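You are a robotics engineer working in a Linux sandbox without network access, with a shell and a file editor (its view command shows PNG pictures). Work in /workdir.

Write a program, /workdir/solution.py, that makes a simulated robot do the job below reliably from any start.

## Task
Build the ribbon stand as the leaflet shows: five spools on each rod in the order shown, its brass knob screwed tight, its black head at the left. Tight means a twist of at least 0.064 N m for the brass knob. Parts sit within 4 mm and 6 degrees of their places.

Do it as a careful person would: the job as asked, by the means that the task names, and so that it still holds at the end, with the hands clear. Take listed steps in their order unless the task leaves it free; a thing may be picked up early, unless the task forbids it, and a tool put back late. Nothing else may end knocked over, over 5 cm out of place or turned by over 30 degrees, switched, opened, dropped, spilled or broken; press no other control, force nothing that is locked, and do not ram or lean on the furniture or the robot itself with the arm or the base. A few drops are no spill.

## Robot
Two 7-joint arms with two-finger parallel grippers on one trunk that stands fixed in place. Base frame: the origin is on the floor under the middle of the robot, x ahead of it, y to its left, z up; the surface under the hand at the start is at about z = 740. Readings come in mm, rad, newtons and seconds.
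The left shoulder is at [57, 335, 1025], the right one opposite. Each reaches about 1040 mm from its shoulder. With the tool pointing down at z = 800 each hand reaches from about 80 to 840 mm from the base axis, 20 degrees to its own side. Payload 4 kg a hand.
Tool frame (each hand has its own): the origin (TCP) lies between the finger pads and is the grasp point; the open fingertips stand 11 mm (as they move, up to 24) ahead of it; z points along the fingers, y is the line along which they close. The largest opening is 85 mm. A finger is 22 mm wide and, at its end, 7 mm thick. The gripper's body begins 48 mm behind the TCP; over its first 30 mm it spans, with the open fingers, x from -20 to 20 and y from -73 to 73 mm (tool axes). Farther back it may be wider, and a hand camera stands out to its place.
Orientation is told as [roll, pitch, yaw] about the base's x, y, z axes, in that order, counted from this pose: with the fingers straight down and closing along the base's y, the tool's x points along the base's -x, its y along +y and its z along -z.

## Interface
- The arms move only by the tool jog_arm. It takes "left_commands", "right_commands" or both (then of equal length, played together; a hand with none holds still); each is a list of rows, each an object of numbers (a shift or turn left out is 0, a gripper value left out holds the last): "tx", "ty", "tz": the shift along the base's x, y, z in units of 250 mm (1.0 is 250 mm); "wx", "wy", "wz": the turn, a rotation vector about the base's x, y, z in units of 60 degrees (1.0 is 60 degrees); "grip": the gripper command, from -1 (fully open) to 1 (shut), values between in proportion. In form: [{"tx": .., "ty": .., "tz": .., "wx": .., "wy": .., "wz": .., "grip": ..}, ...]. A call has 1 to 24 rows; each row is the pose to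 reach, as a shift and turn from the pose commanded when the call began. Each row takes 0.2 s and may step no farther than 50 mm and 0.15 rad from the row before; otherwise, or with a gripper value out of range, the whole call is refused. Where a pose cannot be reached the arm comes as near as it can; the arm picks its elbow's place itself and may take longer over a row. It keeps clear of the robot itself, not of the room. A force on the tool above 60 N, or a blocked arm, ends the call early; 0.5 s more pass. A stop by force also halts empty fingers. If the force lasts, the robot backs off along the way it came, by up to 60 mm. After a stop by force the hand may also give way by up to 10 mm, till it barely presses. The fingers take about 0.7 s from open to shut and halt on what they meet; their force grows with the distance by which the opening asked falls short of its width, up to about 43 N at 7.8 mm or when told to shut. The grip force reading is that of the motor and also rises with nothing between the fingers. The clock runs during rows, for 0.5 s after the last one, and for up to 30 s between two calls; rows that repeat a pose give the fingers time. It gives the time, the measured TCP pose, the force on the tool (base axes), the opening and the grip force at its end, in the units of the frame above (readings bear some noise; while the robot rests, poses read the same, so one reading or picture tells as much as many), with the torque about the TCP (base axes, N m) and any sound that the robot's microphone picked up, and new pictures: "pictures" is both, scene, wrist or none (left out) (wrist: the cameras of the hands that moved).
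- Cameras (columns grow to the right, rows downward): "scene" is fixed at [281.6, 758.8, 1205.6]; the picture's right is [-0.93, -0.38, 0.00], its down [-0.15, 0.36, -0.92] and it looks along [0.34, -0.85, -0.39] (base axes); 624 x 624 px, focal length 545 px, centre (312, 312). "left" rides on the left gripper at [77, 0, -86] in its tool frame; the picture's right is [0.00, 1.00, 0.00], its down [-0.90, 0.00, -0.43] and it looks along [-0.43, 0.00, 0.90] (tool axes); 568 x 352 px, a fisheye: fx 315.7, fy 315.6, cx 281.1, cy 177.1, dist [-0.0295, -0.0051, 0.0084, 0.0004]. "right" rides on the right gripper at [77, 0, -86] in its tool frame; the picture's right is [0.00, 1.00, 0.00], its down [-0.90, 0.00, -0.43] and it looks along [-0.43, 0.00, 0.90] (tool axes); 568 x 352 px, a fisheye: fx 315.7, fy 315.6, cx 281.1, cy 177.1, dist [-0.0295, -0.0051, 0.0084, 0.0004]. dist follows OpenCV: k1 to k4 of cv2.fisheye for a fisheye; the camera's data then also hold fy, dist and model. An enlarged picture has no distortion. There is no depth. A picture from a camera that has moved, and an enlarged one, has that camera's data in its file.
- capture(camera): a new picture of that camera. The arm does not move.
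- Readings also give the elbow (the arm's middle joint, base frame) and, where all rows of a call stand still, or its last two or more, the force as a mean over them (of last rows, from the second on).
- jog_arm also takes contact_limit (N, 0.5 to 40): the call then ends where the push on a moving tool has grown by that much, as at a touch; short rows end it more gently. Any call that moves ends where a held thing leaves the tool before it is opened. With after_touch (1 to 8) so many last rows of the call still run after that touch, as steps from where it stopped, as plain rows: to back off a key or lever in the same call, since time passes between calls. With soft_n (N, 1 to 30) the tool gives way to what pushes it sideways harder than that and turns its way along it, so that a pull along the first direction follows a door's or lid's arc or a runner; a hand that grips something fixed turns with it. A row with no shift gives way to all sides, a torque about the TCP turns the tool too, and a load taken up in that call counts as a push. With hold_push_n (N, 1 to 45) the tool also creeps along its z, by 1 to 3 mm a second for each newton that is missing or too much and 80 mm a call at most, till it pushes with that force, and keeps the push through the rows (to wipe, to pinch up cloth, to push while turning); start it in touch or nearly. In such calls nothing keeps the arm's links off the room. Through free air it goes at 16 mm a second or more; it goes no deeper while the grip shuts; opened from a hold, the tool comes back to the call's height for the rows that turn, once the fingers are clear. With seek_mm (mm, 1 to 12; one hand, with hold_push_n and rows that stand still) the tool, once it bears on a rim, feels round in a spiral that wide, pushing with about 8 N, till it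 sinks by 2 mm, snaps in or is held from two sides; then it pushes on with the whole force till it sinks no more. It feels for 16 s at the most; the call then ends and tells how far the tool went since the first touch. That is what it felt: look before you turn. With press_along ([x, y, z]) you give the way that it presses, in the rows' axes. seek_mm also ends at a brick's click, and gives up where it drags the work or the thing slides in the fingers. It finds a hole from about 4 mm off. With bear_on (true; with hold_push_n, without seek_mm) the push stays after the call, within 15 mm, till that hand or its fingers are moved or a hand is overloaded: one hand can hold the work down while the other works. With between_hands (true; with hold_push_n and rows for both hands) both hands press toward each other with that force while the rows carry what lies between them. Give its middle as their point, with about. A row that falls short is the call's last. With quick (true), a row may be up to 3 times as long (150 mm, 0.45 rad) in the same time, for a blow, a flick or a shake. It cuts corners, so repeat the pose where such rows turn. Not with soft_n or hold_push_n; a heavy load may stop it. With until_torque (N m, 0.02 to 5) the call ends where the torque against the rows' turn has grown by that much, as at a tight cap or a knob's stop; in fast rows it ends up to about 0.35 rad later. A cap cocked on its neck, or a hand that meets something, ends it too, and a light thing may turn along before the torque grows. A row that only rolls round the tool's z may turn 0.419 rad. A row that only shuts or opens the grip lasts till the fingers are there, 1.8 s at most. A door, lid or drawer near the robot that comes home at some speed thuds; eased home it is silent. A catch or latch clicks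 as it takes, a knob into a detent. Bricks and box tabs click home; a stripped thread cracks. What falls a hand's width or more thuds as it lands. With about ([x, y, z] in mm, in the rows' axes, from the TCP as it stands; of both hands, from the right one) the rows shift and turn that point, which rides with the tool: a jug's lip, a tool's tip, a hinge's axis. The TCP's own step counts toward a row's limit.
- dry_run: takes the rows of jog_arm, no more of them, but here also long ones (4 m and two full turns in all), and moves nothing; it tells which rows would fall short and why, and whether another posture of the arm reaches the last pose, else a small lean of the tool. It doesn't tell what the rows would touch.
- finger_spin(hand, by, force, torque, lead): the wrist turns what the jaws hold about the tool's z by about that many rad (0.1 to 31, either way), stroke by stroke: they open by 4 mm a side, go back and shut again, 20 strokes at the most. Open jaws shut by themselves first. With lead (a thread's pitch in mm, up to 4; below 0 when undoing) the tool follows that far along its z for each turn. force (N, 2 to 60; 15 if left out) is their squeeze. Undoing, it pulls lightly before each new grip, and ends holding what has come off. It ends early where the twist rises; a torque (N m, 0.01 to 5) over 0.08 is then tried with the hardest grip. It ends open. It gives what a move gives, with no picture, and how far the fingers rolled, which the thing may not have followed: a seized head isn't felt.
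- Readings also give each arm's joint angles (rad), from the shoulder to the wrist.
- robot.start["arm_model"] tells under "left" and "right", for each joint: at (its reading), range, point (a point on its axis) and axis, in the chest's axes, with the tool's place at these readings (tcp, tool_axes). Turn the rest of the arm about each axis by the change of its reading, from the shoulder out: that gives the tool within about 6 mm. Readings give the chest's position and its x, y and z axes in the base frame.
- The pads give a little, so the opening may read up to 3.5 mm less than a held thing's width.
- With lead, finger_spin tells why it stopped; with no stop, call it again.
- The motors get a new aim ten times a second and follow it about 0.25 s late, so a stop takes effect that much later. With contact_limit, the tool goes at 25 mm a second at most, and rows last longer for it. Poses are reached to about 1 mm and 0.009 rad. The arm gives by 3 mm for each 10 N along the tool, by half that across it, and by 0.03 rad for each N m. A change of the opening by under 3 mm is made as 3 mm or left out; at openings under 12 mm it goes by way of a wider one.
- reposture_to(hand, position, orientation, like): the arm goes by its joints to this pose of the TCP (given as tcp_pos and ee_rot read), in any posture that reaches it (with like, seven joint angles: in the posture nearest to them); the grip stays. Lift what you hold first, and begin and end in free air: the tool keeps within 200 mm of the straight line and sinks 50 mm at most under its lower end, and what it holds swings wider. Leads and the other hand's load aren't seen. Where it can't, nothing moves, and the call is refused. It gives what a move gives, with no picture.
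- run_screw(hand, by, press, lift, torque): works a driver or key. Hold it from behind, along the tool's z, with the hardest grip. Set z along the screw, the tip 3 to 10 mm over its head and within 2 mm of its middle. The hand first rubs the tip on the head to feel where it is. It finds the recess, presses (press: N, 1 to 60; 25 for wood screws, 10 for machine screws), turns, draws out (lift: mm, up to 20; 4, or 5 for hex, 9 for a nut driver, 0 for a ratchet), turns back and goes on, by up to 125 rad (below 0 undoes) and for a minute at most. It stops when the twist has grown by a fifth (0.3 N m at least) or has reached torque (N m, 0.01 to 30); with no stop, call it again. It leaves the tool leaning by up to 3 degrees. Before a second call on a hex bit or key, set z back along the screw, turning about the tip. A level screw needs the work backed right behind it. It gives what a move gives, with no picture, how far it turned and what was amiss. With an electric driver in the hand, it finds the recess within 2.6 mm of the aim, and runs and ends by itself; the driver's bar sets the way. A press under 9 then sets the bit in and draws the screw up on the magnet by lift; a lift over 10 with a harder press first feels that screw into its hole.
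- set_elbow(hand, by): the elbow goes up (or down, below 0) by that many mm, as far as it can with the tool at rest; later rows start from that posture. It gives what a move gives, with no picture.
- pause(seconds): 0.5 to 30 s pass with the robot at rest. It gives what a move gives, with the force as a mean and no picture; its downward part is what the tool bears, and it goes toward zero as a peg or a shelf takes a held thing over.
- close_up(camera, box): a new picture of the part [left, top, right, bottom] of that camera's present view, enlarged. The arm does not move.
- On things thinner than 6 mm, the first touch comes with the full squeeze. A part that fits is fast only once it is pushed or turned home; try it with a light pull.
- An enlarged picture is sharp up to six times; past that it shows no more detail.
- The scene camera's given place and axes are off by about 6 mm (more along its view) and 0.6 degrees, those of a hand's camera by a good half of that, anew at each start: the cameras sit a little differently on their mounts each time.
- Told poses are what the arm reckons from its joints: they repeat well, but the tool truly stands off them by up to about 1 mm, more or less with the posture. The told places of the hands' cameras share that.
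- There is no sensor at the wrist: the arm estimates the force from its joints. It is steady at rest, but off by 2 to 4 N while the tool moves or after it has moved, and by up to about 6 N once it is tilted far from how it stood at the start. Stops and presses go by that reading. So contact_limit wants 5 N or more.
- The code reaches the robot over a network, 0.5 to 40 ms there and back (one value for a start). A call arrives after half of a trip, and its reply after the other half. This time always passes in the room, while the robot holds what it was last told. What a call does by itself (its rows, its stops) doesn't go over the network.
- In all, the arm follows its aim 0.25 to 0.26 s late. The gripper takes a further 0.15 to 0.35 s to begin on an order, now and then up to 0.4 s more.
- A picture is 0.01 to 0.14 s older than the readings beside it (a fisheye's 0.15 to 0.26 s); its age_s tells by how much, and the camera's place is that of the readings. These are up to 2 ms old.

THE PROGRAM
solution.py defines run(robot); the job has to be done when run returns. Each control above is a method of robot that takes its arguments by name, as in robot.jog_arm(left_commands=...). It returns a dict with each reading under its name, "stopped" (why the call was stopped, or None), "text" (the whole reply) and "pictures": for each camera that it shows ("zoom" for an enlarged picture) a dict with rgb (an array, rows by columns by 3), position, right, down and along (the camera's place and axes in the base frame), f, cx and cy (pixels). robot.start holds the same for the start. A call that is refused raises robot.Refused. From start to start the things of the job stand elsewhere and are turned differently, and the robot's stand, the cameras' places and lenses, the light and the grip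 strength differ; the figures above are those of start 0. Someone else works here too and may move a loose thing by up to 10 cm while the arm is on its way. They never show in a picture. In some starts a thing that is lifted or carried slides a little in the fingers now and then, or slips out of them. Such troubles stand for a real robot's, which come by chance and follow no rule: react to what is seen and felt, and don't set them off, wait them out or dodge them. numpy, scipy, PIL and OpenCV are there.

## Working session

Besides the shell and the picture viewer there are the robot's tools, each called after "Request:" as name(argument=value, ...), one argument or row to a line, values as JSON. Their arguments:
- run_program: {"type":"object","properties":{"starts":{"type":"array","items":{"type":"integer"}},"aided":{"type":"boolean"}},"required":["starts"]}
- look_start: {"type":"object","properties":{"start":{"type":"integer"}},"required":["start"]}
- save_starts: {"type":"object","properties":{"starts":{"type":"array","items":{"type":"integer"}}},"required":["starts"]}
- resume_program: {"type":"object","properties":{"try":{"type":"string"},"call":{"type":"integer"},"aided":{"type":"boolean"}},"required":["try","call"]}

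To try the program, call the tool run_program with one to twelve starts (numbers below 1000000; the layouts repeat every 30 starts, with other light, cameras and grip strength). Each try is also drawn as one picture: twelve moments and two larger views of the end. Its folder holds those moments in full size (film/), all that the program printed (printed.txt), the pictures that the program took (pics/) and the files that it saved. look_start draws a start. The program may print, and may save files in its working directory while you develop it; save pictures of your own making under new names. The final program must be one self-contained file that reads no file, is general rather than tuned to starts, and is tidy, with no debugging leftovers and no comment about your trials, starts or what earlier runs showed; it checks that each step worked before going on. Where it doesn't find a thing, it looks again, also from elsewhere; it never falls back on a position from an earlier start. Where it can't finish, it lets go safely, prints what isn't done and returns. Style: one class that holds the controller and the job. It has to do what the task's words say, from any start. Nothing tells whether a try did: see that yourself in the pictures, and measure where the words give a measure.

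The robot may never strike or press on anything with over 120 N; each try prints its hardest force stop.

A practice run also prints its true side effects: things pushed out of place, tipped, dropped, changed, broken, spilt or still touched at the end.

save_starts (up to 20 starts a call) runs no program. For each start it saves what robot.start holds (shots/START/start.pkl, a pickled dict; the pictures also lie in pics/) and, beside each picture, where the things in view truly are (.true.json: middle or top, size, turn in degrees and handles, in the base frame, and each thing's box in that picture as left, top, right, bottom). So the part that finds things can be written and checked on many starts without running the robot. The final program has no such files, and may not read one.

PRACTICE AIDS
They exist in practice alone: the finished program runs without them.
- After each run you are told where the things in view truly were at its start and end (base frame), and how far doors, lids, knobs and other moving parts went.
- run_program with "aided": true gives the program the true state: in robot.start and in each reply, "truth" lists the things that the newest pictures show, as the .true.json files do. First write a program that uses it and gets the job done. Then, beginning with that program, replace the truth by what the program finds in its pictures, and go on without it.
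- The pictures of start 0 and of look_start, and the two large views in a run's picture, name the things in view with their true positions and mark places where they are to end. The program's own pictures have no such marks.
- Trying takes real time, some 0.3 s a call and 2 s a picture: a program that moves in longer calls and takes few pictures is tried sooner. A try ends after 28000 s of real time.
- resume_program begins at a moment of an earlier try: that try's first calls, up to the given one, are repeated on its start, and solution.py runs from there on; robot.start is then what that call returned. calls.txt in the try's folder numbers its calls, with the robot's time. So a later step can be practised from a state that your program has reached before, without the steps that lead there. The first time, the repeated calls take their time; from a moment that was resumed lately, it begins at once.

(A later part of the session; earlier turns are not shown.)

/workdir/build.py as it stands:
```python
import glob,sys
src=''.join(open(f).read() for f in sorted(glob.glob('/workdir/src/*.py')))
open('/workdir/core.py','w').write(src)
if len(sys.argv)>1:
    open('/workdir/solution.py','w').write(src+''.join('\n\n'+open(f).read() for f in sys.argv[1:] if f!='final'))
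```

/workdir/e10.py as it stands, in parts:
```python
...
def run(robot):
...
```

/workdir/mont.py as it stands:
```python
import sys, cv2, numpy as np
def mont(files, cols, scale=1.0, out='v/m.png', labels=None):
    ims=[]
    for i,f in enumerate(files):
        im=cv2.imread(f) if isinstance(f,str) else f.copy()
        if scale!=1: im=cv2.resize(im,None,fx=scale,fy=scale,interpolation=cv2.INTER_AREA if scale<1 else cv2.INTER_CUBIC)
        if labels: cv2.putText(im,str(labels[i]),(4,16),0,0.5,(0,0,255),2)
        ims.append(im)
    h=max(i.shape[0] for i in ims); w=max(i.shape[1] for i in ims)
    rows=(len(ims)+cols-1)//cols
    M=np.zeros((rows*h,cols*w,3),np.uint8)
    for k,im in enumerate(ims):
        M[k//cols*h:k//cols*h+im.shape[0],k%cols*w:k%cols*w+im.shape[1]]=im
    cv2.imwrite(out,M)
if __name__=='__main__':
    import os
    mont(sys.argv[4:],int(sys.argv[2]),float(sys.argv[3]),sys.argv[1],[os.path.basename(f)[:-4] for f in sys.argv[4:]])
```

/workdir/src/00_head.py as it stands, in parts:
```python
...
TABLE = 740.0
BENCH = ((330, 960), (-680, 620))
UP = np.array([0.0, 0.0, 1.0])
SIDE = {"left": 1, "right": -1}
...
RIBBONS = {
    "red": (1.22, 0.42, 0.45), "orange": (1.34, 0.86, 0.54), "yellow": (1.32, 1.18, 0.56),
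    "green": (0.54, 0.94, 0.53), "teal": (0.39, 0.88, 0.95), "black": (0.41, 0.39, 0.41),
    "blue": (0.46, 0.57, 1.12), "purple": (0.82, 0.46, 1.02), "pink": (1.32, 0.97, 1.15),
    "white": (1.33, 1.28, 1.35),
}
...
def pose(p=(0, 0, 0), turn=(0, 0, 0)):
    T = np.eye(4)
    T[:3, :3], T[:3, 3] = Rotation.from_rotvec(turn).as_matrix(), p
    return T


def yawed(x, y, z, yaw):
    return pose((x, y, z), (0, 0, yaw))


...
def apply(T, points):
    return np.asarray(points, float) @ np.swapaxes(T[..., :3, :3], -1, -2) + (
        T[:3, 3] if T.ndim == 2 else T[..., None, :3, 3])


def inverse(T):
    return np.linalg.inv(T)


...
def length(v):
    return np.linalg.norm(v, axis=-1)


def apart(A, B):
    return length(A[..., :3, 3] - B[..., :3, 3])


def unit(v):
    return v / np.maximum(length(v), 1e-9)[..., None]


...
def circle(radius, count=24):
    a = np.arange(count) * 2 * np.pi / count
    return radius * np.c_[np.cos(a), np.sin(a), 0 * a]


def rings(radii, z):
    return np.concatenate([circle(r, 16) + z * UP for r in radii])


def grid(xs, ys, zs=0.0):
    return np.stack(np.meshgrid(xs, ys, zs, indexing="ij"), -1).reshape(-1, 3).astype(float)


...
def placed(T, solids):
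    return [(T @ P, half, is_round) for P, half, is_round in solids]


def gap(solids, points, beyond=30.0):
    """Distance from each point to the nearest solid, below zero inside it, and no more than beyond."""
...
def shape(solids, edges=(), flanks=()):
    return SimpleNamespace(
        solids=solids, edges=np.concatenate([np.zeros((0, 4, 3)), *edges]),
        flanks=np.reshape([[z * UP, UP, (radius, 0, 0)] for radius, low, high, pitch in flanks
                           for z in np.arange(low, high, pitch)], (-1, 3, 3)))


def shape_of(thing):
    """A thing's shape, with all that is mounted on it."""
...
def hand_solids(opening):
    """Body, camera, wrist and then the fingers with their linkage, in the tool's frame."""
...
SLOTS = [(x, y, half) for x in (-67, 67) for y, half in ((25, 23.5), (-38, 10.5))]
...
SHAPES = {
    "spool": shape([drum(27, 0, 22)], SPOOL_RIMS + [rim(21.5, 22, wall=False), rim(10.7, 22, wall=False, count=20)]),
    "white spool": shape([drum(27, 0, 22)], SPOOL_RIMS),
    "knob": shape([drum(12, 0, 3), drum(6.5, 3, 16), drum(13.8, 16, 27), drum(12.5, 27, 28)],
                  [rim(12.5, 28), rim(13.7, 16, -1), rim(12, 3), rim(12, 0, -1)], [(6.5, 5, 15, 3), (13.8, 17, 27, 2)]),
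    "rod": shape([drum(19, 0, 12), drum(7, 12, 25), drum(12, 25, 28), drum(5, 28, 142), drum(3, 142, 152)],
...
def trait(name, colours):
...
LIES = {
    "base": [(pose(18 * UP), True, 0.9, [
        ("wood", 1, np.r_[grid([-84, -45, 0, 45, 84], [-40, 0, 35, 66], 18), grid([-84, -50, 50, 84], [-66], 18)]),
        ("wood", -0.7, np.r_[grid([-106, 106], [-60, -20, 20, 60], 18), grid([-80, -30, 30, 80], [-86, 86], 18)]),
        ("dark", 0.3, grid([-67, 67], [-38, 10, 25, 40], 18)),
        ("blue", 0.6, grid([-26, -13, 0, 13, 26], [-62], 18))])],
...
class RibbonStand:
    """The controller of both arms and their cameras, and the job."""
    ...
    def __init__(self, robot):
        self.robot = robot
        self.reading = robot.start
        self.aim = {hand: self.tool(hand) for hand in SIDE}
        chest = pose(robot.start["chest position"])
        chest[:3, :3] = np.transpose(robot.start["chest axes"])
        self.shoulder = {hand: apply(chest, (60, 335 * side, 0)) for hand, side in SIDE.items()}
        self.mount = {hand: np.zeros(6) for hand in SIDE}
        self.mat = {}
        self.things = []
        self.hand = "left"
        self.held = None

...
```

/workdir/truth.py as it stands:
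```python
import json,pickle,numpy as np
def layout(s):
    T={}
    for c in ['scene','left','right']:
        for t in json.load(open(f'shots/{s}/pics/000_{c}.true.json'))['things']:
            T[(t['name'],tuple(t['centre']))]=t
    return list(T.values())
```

```bash
cd /workdir; cat > src/10_eyes.py <<'E'

    # ---- Cameras

    def view(self, hand):
        """A hand camera's newest picture, with the fingers in front of it and its colours relative to the mat."""
        picture = self.reading["pictures"][hand]
        told = pose(picture["position"])
        told[:3, :3] = np.transpose([picture["right"], picture["down"], picture["along"]])
        view = SimpleNamespace(hand=hand, told=told, lens=picture, rgb=picture["rgb"].astype(np.float32),
                               tool=self.tool(hand), fingers=placed(self.tool(hand), hand_solids(self.opening(hand))[5:]))
        view.blind = np.zeros(view.rgb.shape[:2], np.uint8)
        for T, half, _ in view.fingers:
            corners = apply(T, grid(*[(-h - 1, h + 1) for h in half]))
            cv2.fillConvexPoly(view.blind, cv2.convexHull(self.project(view, corners).astype(np.int32)), 1)
        seen = self.sample(view, grid(np.arange(350, 850, 8), np.arange(-560, 520, 8), TABLE))
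        seen = seen[np.isfinite(seen[:, 0])]
        if hand in self.mat:
            seen = seen[np.abs(unit(seen) - unit(self.mat[hand])).max(1) < 0.03]
        mat = np.median(seen, axis=0) if len(seen) > 20 else self.mat.get(hand, np.full(3, 170.0))
        self.mat.setdefault(hand, mat)
        view.rgb /= mat.astype(np.float32)
        return view

    def camera(self, view):
        return view.told @ self.mount[view.hand]

    def project(self, view, points):
        T, lens = self.camera(view), view.lens
        v = (points - T[:3, 3]) @ T[:3, :3]
        r = np.maximum(length(v[..., :2]), 1e-6)
        angle = np.minimum(np.arctan2(r, v[..., 2]), 1.4)
        spread = angle * np.polyval([*lens["dist"][::-1], 1], angle ** 2)
        return v[..., :2] * (spread / r)[..., None] * (lens["f"], lens["fy"]) + (lens["cx"] - 0.5, lens["cy"] - 0.5)

    @staticmethod
    def in_frame(view, pixels):
        return ((pixels > 2) & (pixels < np.array(view.blind.shape[::-1]) - 3)).all(-1)

    def sample(self, view, points):
        """The colours seen toward these points, NaN where the picture doesn't show them."""
        pixels = self.project(view, points)
        seen = self.in_frame(view, pixels)
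        seen[seen] = view.blind[tuple(np.rint(pixels[seen]).astype(int).T[::-1])] == 0
        colours = np.full(points.shape, np.nan, np.float32)
        colours[seen] = self.colours(view, pixels[seen])
        return colours

    @staticmethod
    def colours(view, pixels):
        at = np.moveaxis(pixels[..., ::-1], -1, 0)
        return np.stack([map_coordinates(view.rgb[..., c], at, order=1, mode="nearest") for c in range(3)], -1)

    # ---- Fitting a part's edges to pictures

    def visible_edges(self, view, form, T, others):
        """Points and tangents, in the part's frame, of the outlines and markings that this view shows."""
        eye = apply(inverse(T), self.camera(view)[:3, 3])
        first, second = np.einsum("nij,nj->in", form.edges[:, 2:], unit(eye - form.edges[:, 0]))
        marking = (form.edges[:, 2] == form.edges[:, 3]).all(1)
        shows = np.where(marking, first > 0.2, (first * second < 0) | (np.minimum(first, second) > 0.35))
        centre, axis, radius = form.flanks[:, 0], form.flanks[:, 1], length(form.flanks[:, 2])[:, None]
        aside = unit(np.cross(axis, eye - centre))
        away = np.cross(aside, axis)
        sine = np.minimum(radius / ((eye - centre) * away).sum(1, keepdims=True), 1)
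        edges = np.concatenate([form.edges[shows, :2]] + [
            np.stack([centre + radius * (sine * away + s * np.sqrt(1 - sine ** 2) * aside), axis], 1) for s in (-1, 1)])
        sight = unit(eye - edges[:, 0])
        keep = (np.abs((edges[:, 1] * sight).sum(1)) < 0.985) & self.in_frame(view, self.project(view, apply(T, edges[:, 0])))
        edges, sight = edges[keep], sight[keep]
        steps = np.minimum(np.r_[2:40:2, 40:260:4], length(eye - edges[:, 0])[:, None] - 25)
        rays = edges[:, None, 0] + sight[:, None] * steps[..., None]
        keep = gap(form.solids, rays, 2.0).min(1) > -0.5
        keep &= gap(list(others) + view.fingers * bool(form.solids), apply(T, rays), 2.0).min(1) > 0.5
        return edges[keep]

    def combs(self, models, T, steps, reach):
        """For each edge sample: the contrast on a line across it, how each step moves it there, its pixels per mm."""
        contrast, slope, scale = [], [], []
        for view, model in models:
            points = model[:, 0]
            pixels = self.project(view, apply(T, points))
            along = unit(self.project(view, apply(T, points + 0.1 * model[:, 1])) - pixels)
            normal = along[:, ::-1] * (1, -1)
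            comb = pixels[:, None] + np.arange(-reach - 0.75, reach + 0.8, 0.5)[:, None] * normal[:, None]
            colours = sum(self.colours(view, comb + s * along[:, None]) for s in (-0.6, 0.6)) / 2
            contrast.append(length(colours[:, 3:] - colours[:, :-3]))
            slope.append(np.transpose([((self.project(view, apply(T @ pose(*np.split(0.01 * step, 2)), points))
                                         - pixels) * normal).sum(1) * 100 for step in steps]))
            scale.append(view.lens["f"] / length(apply(T, points) - view.told[:3, 3]))
        return np.concatenate(contrast), np.concatenate(slope), np.concatenate(scale)

    @staticmethod
    def best_shift(contrast, slope, span):
        """Coarse search, over the three freedoms that show most, for the shift that meets the strongest edges."""
        moves = np.abs(slope).mean(0) * span
        tries = np.zeros((1, slope.shape[1]))
        for k in np.argsort(-moves)[:3]:
            count = int(min(moves[k] * 1.5, 7))
            values = span * np.arange(-count, count + 1) / max(count, 1)
            tries = (tries[:, None] + values[:, None] * np.eye(slope.shape[1])[k]).reshape(-1, slope.shape[1])
        wide = 2 * int(moves.max() / 7) + 1
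        contrast = cv2.blur(cv2.dilate(np.minimum(contrast, 0.35), np.ones((1, wide), np.uint8)), (3, 1))
        at = np.rint(2 * tries @ slope.T).astype(int) + contrast.shape[1] // 2
        inside = np.clip(at, 0, contrast.shape[1] - 1)
        met = contrast[np.arange(len(slope)), inside] * (at == inside)
        return tries[np.argmax(met.mean(1) * (1 - 0.03 * (tries ** 2).sum(1)))]

    def fit(self, views, form, T, slack, others=()):
        """Moves a shape till its edges lie on those of the pictures.

        slack tells how far off the pose may be, in mm and rad along and about the part's own axes. Returns
        the pose and the share of its visible edges that were found, or None if too few are in view.
        """
        steps = np.diag(slack)[np.flatnonzero(slack)]
        start, x = T, np.zeros(len(steps))
        for stage, (span, reach) in enumerate(((1, 40), (0.25, 12), (0, 3), (0, 2), (0, 2))):
            if stage in (0, 2):
                models = [(view, self.visible_edges(view, form, T, others)) for view in views]
                models = [(view, model) for view, model in models if len(model) > 10]
            if not models:
                return start, None
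            contrast, slope, scale = self.combs(models, T, steps, reach)
            if span:
                x = x + self.best_shift(contrast, slope, span)
            else:
                peak = contrast[:, 1:-1].argmax(1) + 1
                before, top, after = (contrast[np.arange(len(peak)), peak + k] for k in (-1, 0, 1))
                found = (top >= before) & (top >= after) & (top > 0.07)
                miss = peak / 2 - reach + 0.25 * (before - after) / np.minimum(before - 2 * top + after, -1e-6) * found
                allowed, change = np.maximum(1, 0.5 * scale), 0 * x
                for width in (2.0, 1.0, 0.6, 0.6):
                    weight = found * np.minimum(top / 0.2, 1) / (1 + ((miss - slope @ change) / allowed / width) ** 2) ** 2
                    weighted = slope.T * weight / allowed ** 2
                    change = np.linalg.solve(weighted @ slope + np.eye(len(x)), weighted @ miss - x)
                x = x + change
            T = start @ pose(*np.split(x @ steps, 2))
        return T, np.mean(found & (np.abs(miss - slope @ change) < allowed))
E
cat > src/12_find.py <<'E'

    # ---- Finding the parts

    def candidates(self, views, lie, area, count):
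        """The poses in this area (x range, y range) that best meet the marks of a part that lies so."""
        rest, has_yaw, least, marks = lie
        cell = 3.0 if has_yaw else 2.0
        half = int(max(length(points[:, :2]).max() for _, _, points in marks) / cell) + 2
        xs, ys = (np.arange(low - half * cell, high + half * cell, cell) for low, high in area)
        layers = {}
        for z in {z for _, _, points in marks for z in points[:, 2]}:
            colours = np.array([self.sample(view, grid(xs, ys, TABLE + z)) for view in views])
            seen = np.isfinite(colours[..., 0])
            for name in {name for name, _, points in marks if z in points[:, 2]}:
                shown = trait(name, colours)
                fused = (np.where(seen, shown, 1).min(0) if name == "solid wood"
                         else np.nansum(shown, axis=0) / np.maximum(seen.sum(0), 1))
                fused = np.where(seen.any(0), fused, 1.0 if name == "light" else 0.3)
                layers[name, z] = fused.reshape(len(xs), len(ys)).astype(np.float32)
        yaws = np.radians(np.arange(0, 360, 5)) if has_yaw else [0.0]
        scores = np.zeros((len(yaws), len(xs), len(ys)), np.float32)
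        for score, yaw in zip(scores, yaws):
            kernels = {key: np.zeros((2 * half + 1, 2 * half + 1), np.float32) for key in layers}
            for name, weight, points in marks:
                cells = np.rint(apply(yawed(0, 0, 0, yaw), points)[:, :2] / cell).astype(int) + half
                for (i, j), z in zip(cells, points[:, 2]):
                    kernels[name, z][i, j] += weight / len(points)
            score += sum(cv2.filter2D(layers[key], -1, kernels[key]) for key in layers)
        best = np.pad(scores.max(0)[half:-half, half:-half], half)
        found = []
        while len(found) < count and best.max() > least:
            i, j = np.unravel_index(best.argmax(), best.shape)
            found.append(yawed(xs[i], ys[j], TABLE, yaws[scores[:, i, j].argmax()]) @ rest)
            cv2.circle(best, (int(j), int(i)), int(24 / cell), 0, -1)
        return found

    def ribbon(self, views, T):
        """The name of the colour that a spool's upper face shows, or None if it doesn't look like a spool."""
        names, shades = list(RIBBONS), np.array(list(RIBBONS.values()))
        ring, rims = (np.concatenate([self.sample(view, apply(T, rings(radii, 22))) for view in views])
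                      for radii in ([14, 18], [8.4, 24]))
        ring, rims = ring[np.isfinite(ring[:, 0])], rims[np.isfinite(rims[:, 0])]
        if min(len(ring), len(rims)) < 10:
            return None
        ring, rims = np.median(ring, axis=0), np.median(rims, axis=0)
        if rims.min() < 0.75 or rims.min() < 0.72 * rims.max():
            return None
        misses = 3 * length(unit(shades) - unit(ring)) + 0.5 * np.abs(shades.mean(1) / 1.3 - ring.mean() / rims.mean())
        return names[misses.argmin()]

    def calibrate(self, views):
        """Finds how the hand cameras sit on their mounts: from spools and slots in several views, and the fingers."""
        sights, marks, far, near = [], [], [], []
        for view in views:
            for T in self.candidates([view], LIES["spool"][0], BENCH, 12):
                T, share = self.fit([view], SHAPES["spool"], T, (3, 3, 0, 0, 0, 0))
                if share and share > 0.7 and self.ribbon([view], T):
                    sights.append((view, apply(T, 22 * UP), 22))
        for T in self.candidates(views, LIES["base"][0], BENCH, 1):
            for view in views:
                seen, share = self.fit([view], SHAPES["base"], T, (8, 8, 4, 0, 0, 0.06))
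                slots = apply(seen, [(x, y, 0) for x, y, _ in SLOTS])
                if share and share > 0.6:
                    sights += [(view, slot, 18) for slot in slots[np.isfinite(self.sample(view, slots)[:, 0])]]
        for view, point, height in sights:
            same = [k for k, mark in enumerate(marks) if length(mark - point) < 20]
            if not same:
                marks.append(np.r_[point[:2], TABLE + height])
            far.append((view, same[0] if same else len(marks) - 1, self.project(view, point)))
        marks = np.reshape(marks, (-1, 3))

        def misses(x):
            self.mount = {hand: pose(3 * v[:3], 0.006 * v[3:]) for hand, v in zip(SIDE, np.split(x[:12], 2))}
            points = marks + np.c_[x[12:].reshape(-1, 2), np.zeros(len(marks))]
            return np.concatenate([x[:12]] + [2 * (self.project(view, points[k]) - pixel) for view, k, pixel in far]
                                  + [2 * (self.project(view, pads) - pixels).ravel() for view, pads, pixels in near])

        x = least_squares(misses, np.zeros(12 + 2 * len(marks)), loss="soft_l1").x
        misses(x)
        pads = grid([0], [-43, 43], [-20, 8])
        for view in views:
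            T, share = self.fit([view], SHAPES["fingers"], view.tool, (3, 3, 3, 0, 0, 0))
            if share and share > 0.85:
                near.append((view, apply(view.tool, pads), self.project(view, apply(T, pads))))
        misses(least_squares(misses, x, loss="soft_l1").x)

    def detect(self, views, things, area=BENCH):
        """Gives each of these missing things the pose at which the views show it best, if they do."""
        for kind, lies in LIES.items():
            missing = [thing for thing in things if thing.kind == kind and thing.T is None]
            finds = []
            for lie in lies if missing else ():
                for T in self.candidates(views, lie, area, 6 + 10 * (kind in ("spool", "knob"))):
                    name = self.ribbon(views, T) if kind == "spool" else kind
                    for thing in [thing for thing in missing if thing.name == name][:1]:
                        fitted, share = self.fit(views, shape_of(thing), T, (6, 6, 0, 0, 0, 0.1 * lie[1]))
                        if share and share > 0.45:
                            finds.append((share, name, fitted))
            for _, name, T in sorted(finds, key=lambda find: -find[0]):
                thing = next((thing for thing in missing if thing.name == name and thing.T is None), None)
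                taken = [t for t in self.things if t.T is not None and t.kind != "groove"]
                if thing and all(gap(placed(t.T, shape_of(t).solids), apply(T, 10 * UP)[None])[0] > 5 for t in taken):
                    thing.T = T
E
sed -i 's/self.mount = {hand: np.zeros(6) for hand in SIDE}/self.mount = {hand: pose() for hand in SIDE}/' src/00_head.py
python3 - <<'E'
s=open('/workdir/src/00_head.py').read()
s=s.replace('''        self.things = []
''','''        names = [("base", "base"), *[(kind, kind) for kind in ("panel", "rod", "knob")] * 2,
                 *[("spool", colour) for colour in RIBBONS]]
        self.things = [SimpleNamespace(kind=kind, name=name, T=None, parts=[]) for kind, name in names]
''')
open('/workdir/src/00_head.py','w').write(s)
E
cat > off.py <<'E'
import pickle, numpy as np, cv2, subprocess, time
subprocess.run(['python3','/workdir/build.py'])
from core import *
from truth import layout
from mont import mont
np.set_printoptions(precision=2,suppress=True,linewidth=200)
class Off(RibbonStand):
    def __init__(s):
        s._T=pose(); RibbonStand.__init__(s,SimpleNamespace(start={'chest position':[0,0,1025],'chest axes':np.eye(3)}))
    def tool(s,h): return s._T
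    def opening(s,h): return s._w
    def mk(s,h,pic,tool,w=85):
        T=pose(tool[0]); T[:3,:3]=tool[1]; s._T=T; s._w=w; s.reading={'pictures':{h:pic}}
        return s.view(h)
    def load(s,f,h):
        p=pickle.load(open(f,'rb')); return s.mk(h,p,p['tool'],p['width'])
def survey(n):
    o=Off(); d=pickle.load(open(f'runs/017_start{n}/survey.pkl','rb'))
    return o,[o.mk(*v) for v in d['V']]
def draw(o,view,items,scale=2,crop=None,blind=False):
    im=np.clip(view.rgb*170,0,255).astype(np.uint8)[...,::-1].copy()
    im=cv2.resize(im,None,fx=scale,fy=scale,interpolation=cv2.INTER_CUBIC)
    if blind:
        for c in cv2.findContours(view.blind,cv2.RETR_LIST,cv2.CHAIN_APPROX_NONE)[0]: cv2.polylines(im,[((c+.5)*scale).astype(np.int32)],True,(0,255,255),1)
    U=[]
    for form,T,*kw in items:
        m=o.visible_edges(view,SHAPES[form] if isinstance(form,str) else form,T,kw[0] if kw else ())
        for u in o.project(view,apply(T,m[:,0])):
            U.append((u+.5)*scale); cv2.circle(im,tuple(np.rint(((u+.5)*scale-.5)*16).astype(int)),16,(0,0,255),-1,cv2.LINE_AA,4)
    if crop and U:
        U=np.array(U); a=np.maximum(U.min(0)-crop,0).astype(int); b=(U.max(0)+crop).astype(int); im=im[a[1]:b[1],a[0]:b[0]]
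    return im
def truthT(t):
    x,y,z=t['centre']; n=t['name']; a=np.radians(t['yaw'])
    if 'base' in n: return 'base',yawed(x,y,758,a)
    if 'panel' in n: return 'panel',yawed(x,y,762,a)
    return ('spool' if 'ribbon' in n else 'rod' if 'rod' in n else 'knob'),yawed(x,y,740,0)
E
cat > t1.py <<'E'
from off import *
import sys
for n in [0,1,2,3,4,5,6,8,9,10,13,14]:
    o,V=survey(n); t0=time.time(); o.calibrate(V); t1=time.time(); o.detect(V,o.things)
    tru=[(t['name'],)+truthT(t) for t in layout(n)]; out=[]
    for t in o.things:
        if t.T is None: out.append('!!'+t.name); continue
        d=min([(apart(t.T,U),nm,kk,U) for nm,kk,U in tru if kk==t.kind and (kk!='spool' or nm.split()[0]==t.name)]+[(999,)],key=lambda e:e[0])
        out.append('%s%.1f(%.2f)'%(t.name[:2],d[0],o.fit(V,shape_of(t),t.T,(1,1,0,0,0,0))[1]))
    print(n,round(t1-t0,1),round(time.time()-t1,1),' '.join(out))
E
python3 t1.py
```

```text
0 4.1 7.4 ba0.7(0.87) pa0.5(0.84) ro0.9(0.77) kn0.8(0.70) pa0.9(0.79) ro0.9(0.74) kn53.4(0.67) re0.7(0.66) or0.2(0.78) ye0.3(0.80) gr0.5(0.85) te0.9(0.68) bl0.4(0.82) bl0.4(0.81) pu1.0(0.69) pi0.5(0.80) wh0.9(0.52)
1 3.9 7.3 ba0.4(0.84) pa0.3(0.70) ro0.5(0.87) kn0.9(0.80) pa0.4(0.69) ro0.4(0.71) kn147.6(0.76) re1.1(0.66) or1.4(0.74) ye1.1(0.77) gr1.5(0.79) te0.6(0.65) bl0.7(0.71) bl1.1(0.72) pu0.8(0.74) pi1.0(0.68) wh0.8(0.58)
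2 3.7 7.1 ba1.1(0.84) pa0.9(0.78) ro0.5(0.83) kn0.7(0.71) pa0.9(0.77) ro0.5(0.77) kn138.0(0.71) re2.1(0.77) or0.9(0.81) ye1.5(0.82) gr1.4(0.83) te1.5(0.71) bl0.9(0.84) bl0.9(0.62) pu1.0(0.75) pi1.6(0.77) wh2.6(0.80)
3 3.8 7.3 ba1.2(0.79) pa1.0(0.48) ro0.9(0.79) kn121.2(0.63) !!panel ro0.7(0.74) kn1.2(0.44) re0.7(0.62) or0.6(0.72) ye0.3(0.80) gr1.0(0.80) te0.4(0.67) bl0.9(0.79) bl1.2(0.84) pu1.0(0.61) pi0.3(0.76) wh0.4(0.76)
4 4.3 7.6 ba1.0(0.82) pa0.3(0.81) ro1.1(0.81) kn1.1(0.67) pa0.8(0.70) ro0.9(0.79) kn110.5(0.61) re0.9(0.80) or1.0(0.79) ye1.3(0.67) gr0.9(0.85) te0.8(0.87) bl0.7(0.86) bl1.3(0.72) pu0.3(0.61) pi0.9(0.73) wh0.2(0.86)
5 4.2 7.3 ba0.5(0.73) pa0.6(0.65) ro2.0(0.62) kn95.2(0.63) pa1.0(0.59) ro1.1(0.58) kn2.0(0.53) re0.6(0.63) or0.2(0.76) ye1.4(0.83) gr0.3(0.83) te1.6(0.67) bl0.4(0.72) bl1.1(0.65) pu1.7(0.61) pi0.9(0.80) wh1.7(0.82)
6 3.8 7.2 ba0.2(0.80) pa1.4(0.78) ro0.9(0.73) kn126.0(0.70) pa1.1(0.77) ro0.1(0.64) kn0.4(0.66) re0.3(0.82) or0.3(0.82) ye0.7(0.69) gr0.6(0.84) te0.2(0.82) bl0.8(0.78) bl1.1(0.73) pu1.0(0.70) pi1.4(0.79) wh1.1(0.93)
8 3.7 7.5 ba1.0(0.80) pa1.7(0.61) ro1.8(0.79) kn86.6(0.79) pa0.9(0.56) ro1.4(0.74) kn1.6(0.65) !!red or2.2(0.73) ye0.9(0.77) gr1.2(0.76) te2.0(0.61) bl1.9(0.64) bl1.5(0.80) pu1.6(0.74) pi2.2(0.70) wh2.5(0.64)
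9 4.1 7.5 ba0.3(0.69) pa1.0(0.83) ro1.3(0.71) kn1.2(0.59) pa0.9(0.78) ro0.5(0.68) kn103.1(0.53) re1.5(0.56) or1.1(0.78) ye0.5(0.73) gr0.1(0.80) te0.7(0.53) bl0.9(0.80) bl0.3(0.70) pu0.8(0.53) pi0.6(0.78) wh0.5(0.79)
10 3.7 7.1 ba0.6(0.80) pa1.3(0.74) ro1.1(0.79) kn120.6(0.71) pa0.6(0.61) ro0.4(0.77) kn1.0(0.66) re1.1(0.80) or1.1(0.78) ye0.6(0.69) gr1.1(0.77) te0.8(0.63) bl0.8(0.77) bl1.0(0.79) pu0.6(0.69) pi0.8(0.73) wh1.7(0.62)
13 3.7 7.4 ba0.7(0.86) pa0.9(0.79) ro1.2(0.83) kn177.4(0.73) pa0.6(0.73) ro0.6(0.80) kn0.5(0.69) re0.8(0.74) or0.3(0.77) ye0.7(0.71) gr1.0(0.82) te0.7(0.66) bl0.6(0.83) bl0.9(0.83) pu0.6(0.63) pi0.5(0.78) !!white
14 4.1 7.2 ba0.5(0.85) pa0.7(0.75) ro0.8(0.77) kn115.8(0.71) pa0.1(0.60) ro0.8(0.75) kn0.6(0.67) re0.9(0.86) or0.6(0.80) ye1.3(0.65) gr0.5(0.68) te0.9(0.81) bl1.0(0.82) bl0.6(0.85) pu1.7(0.84) pi1.1(0.78) wh1.4(0.78)
```

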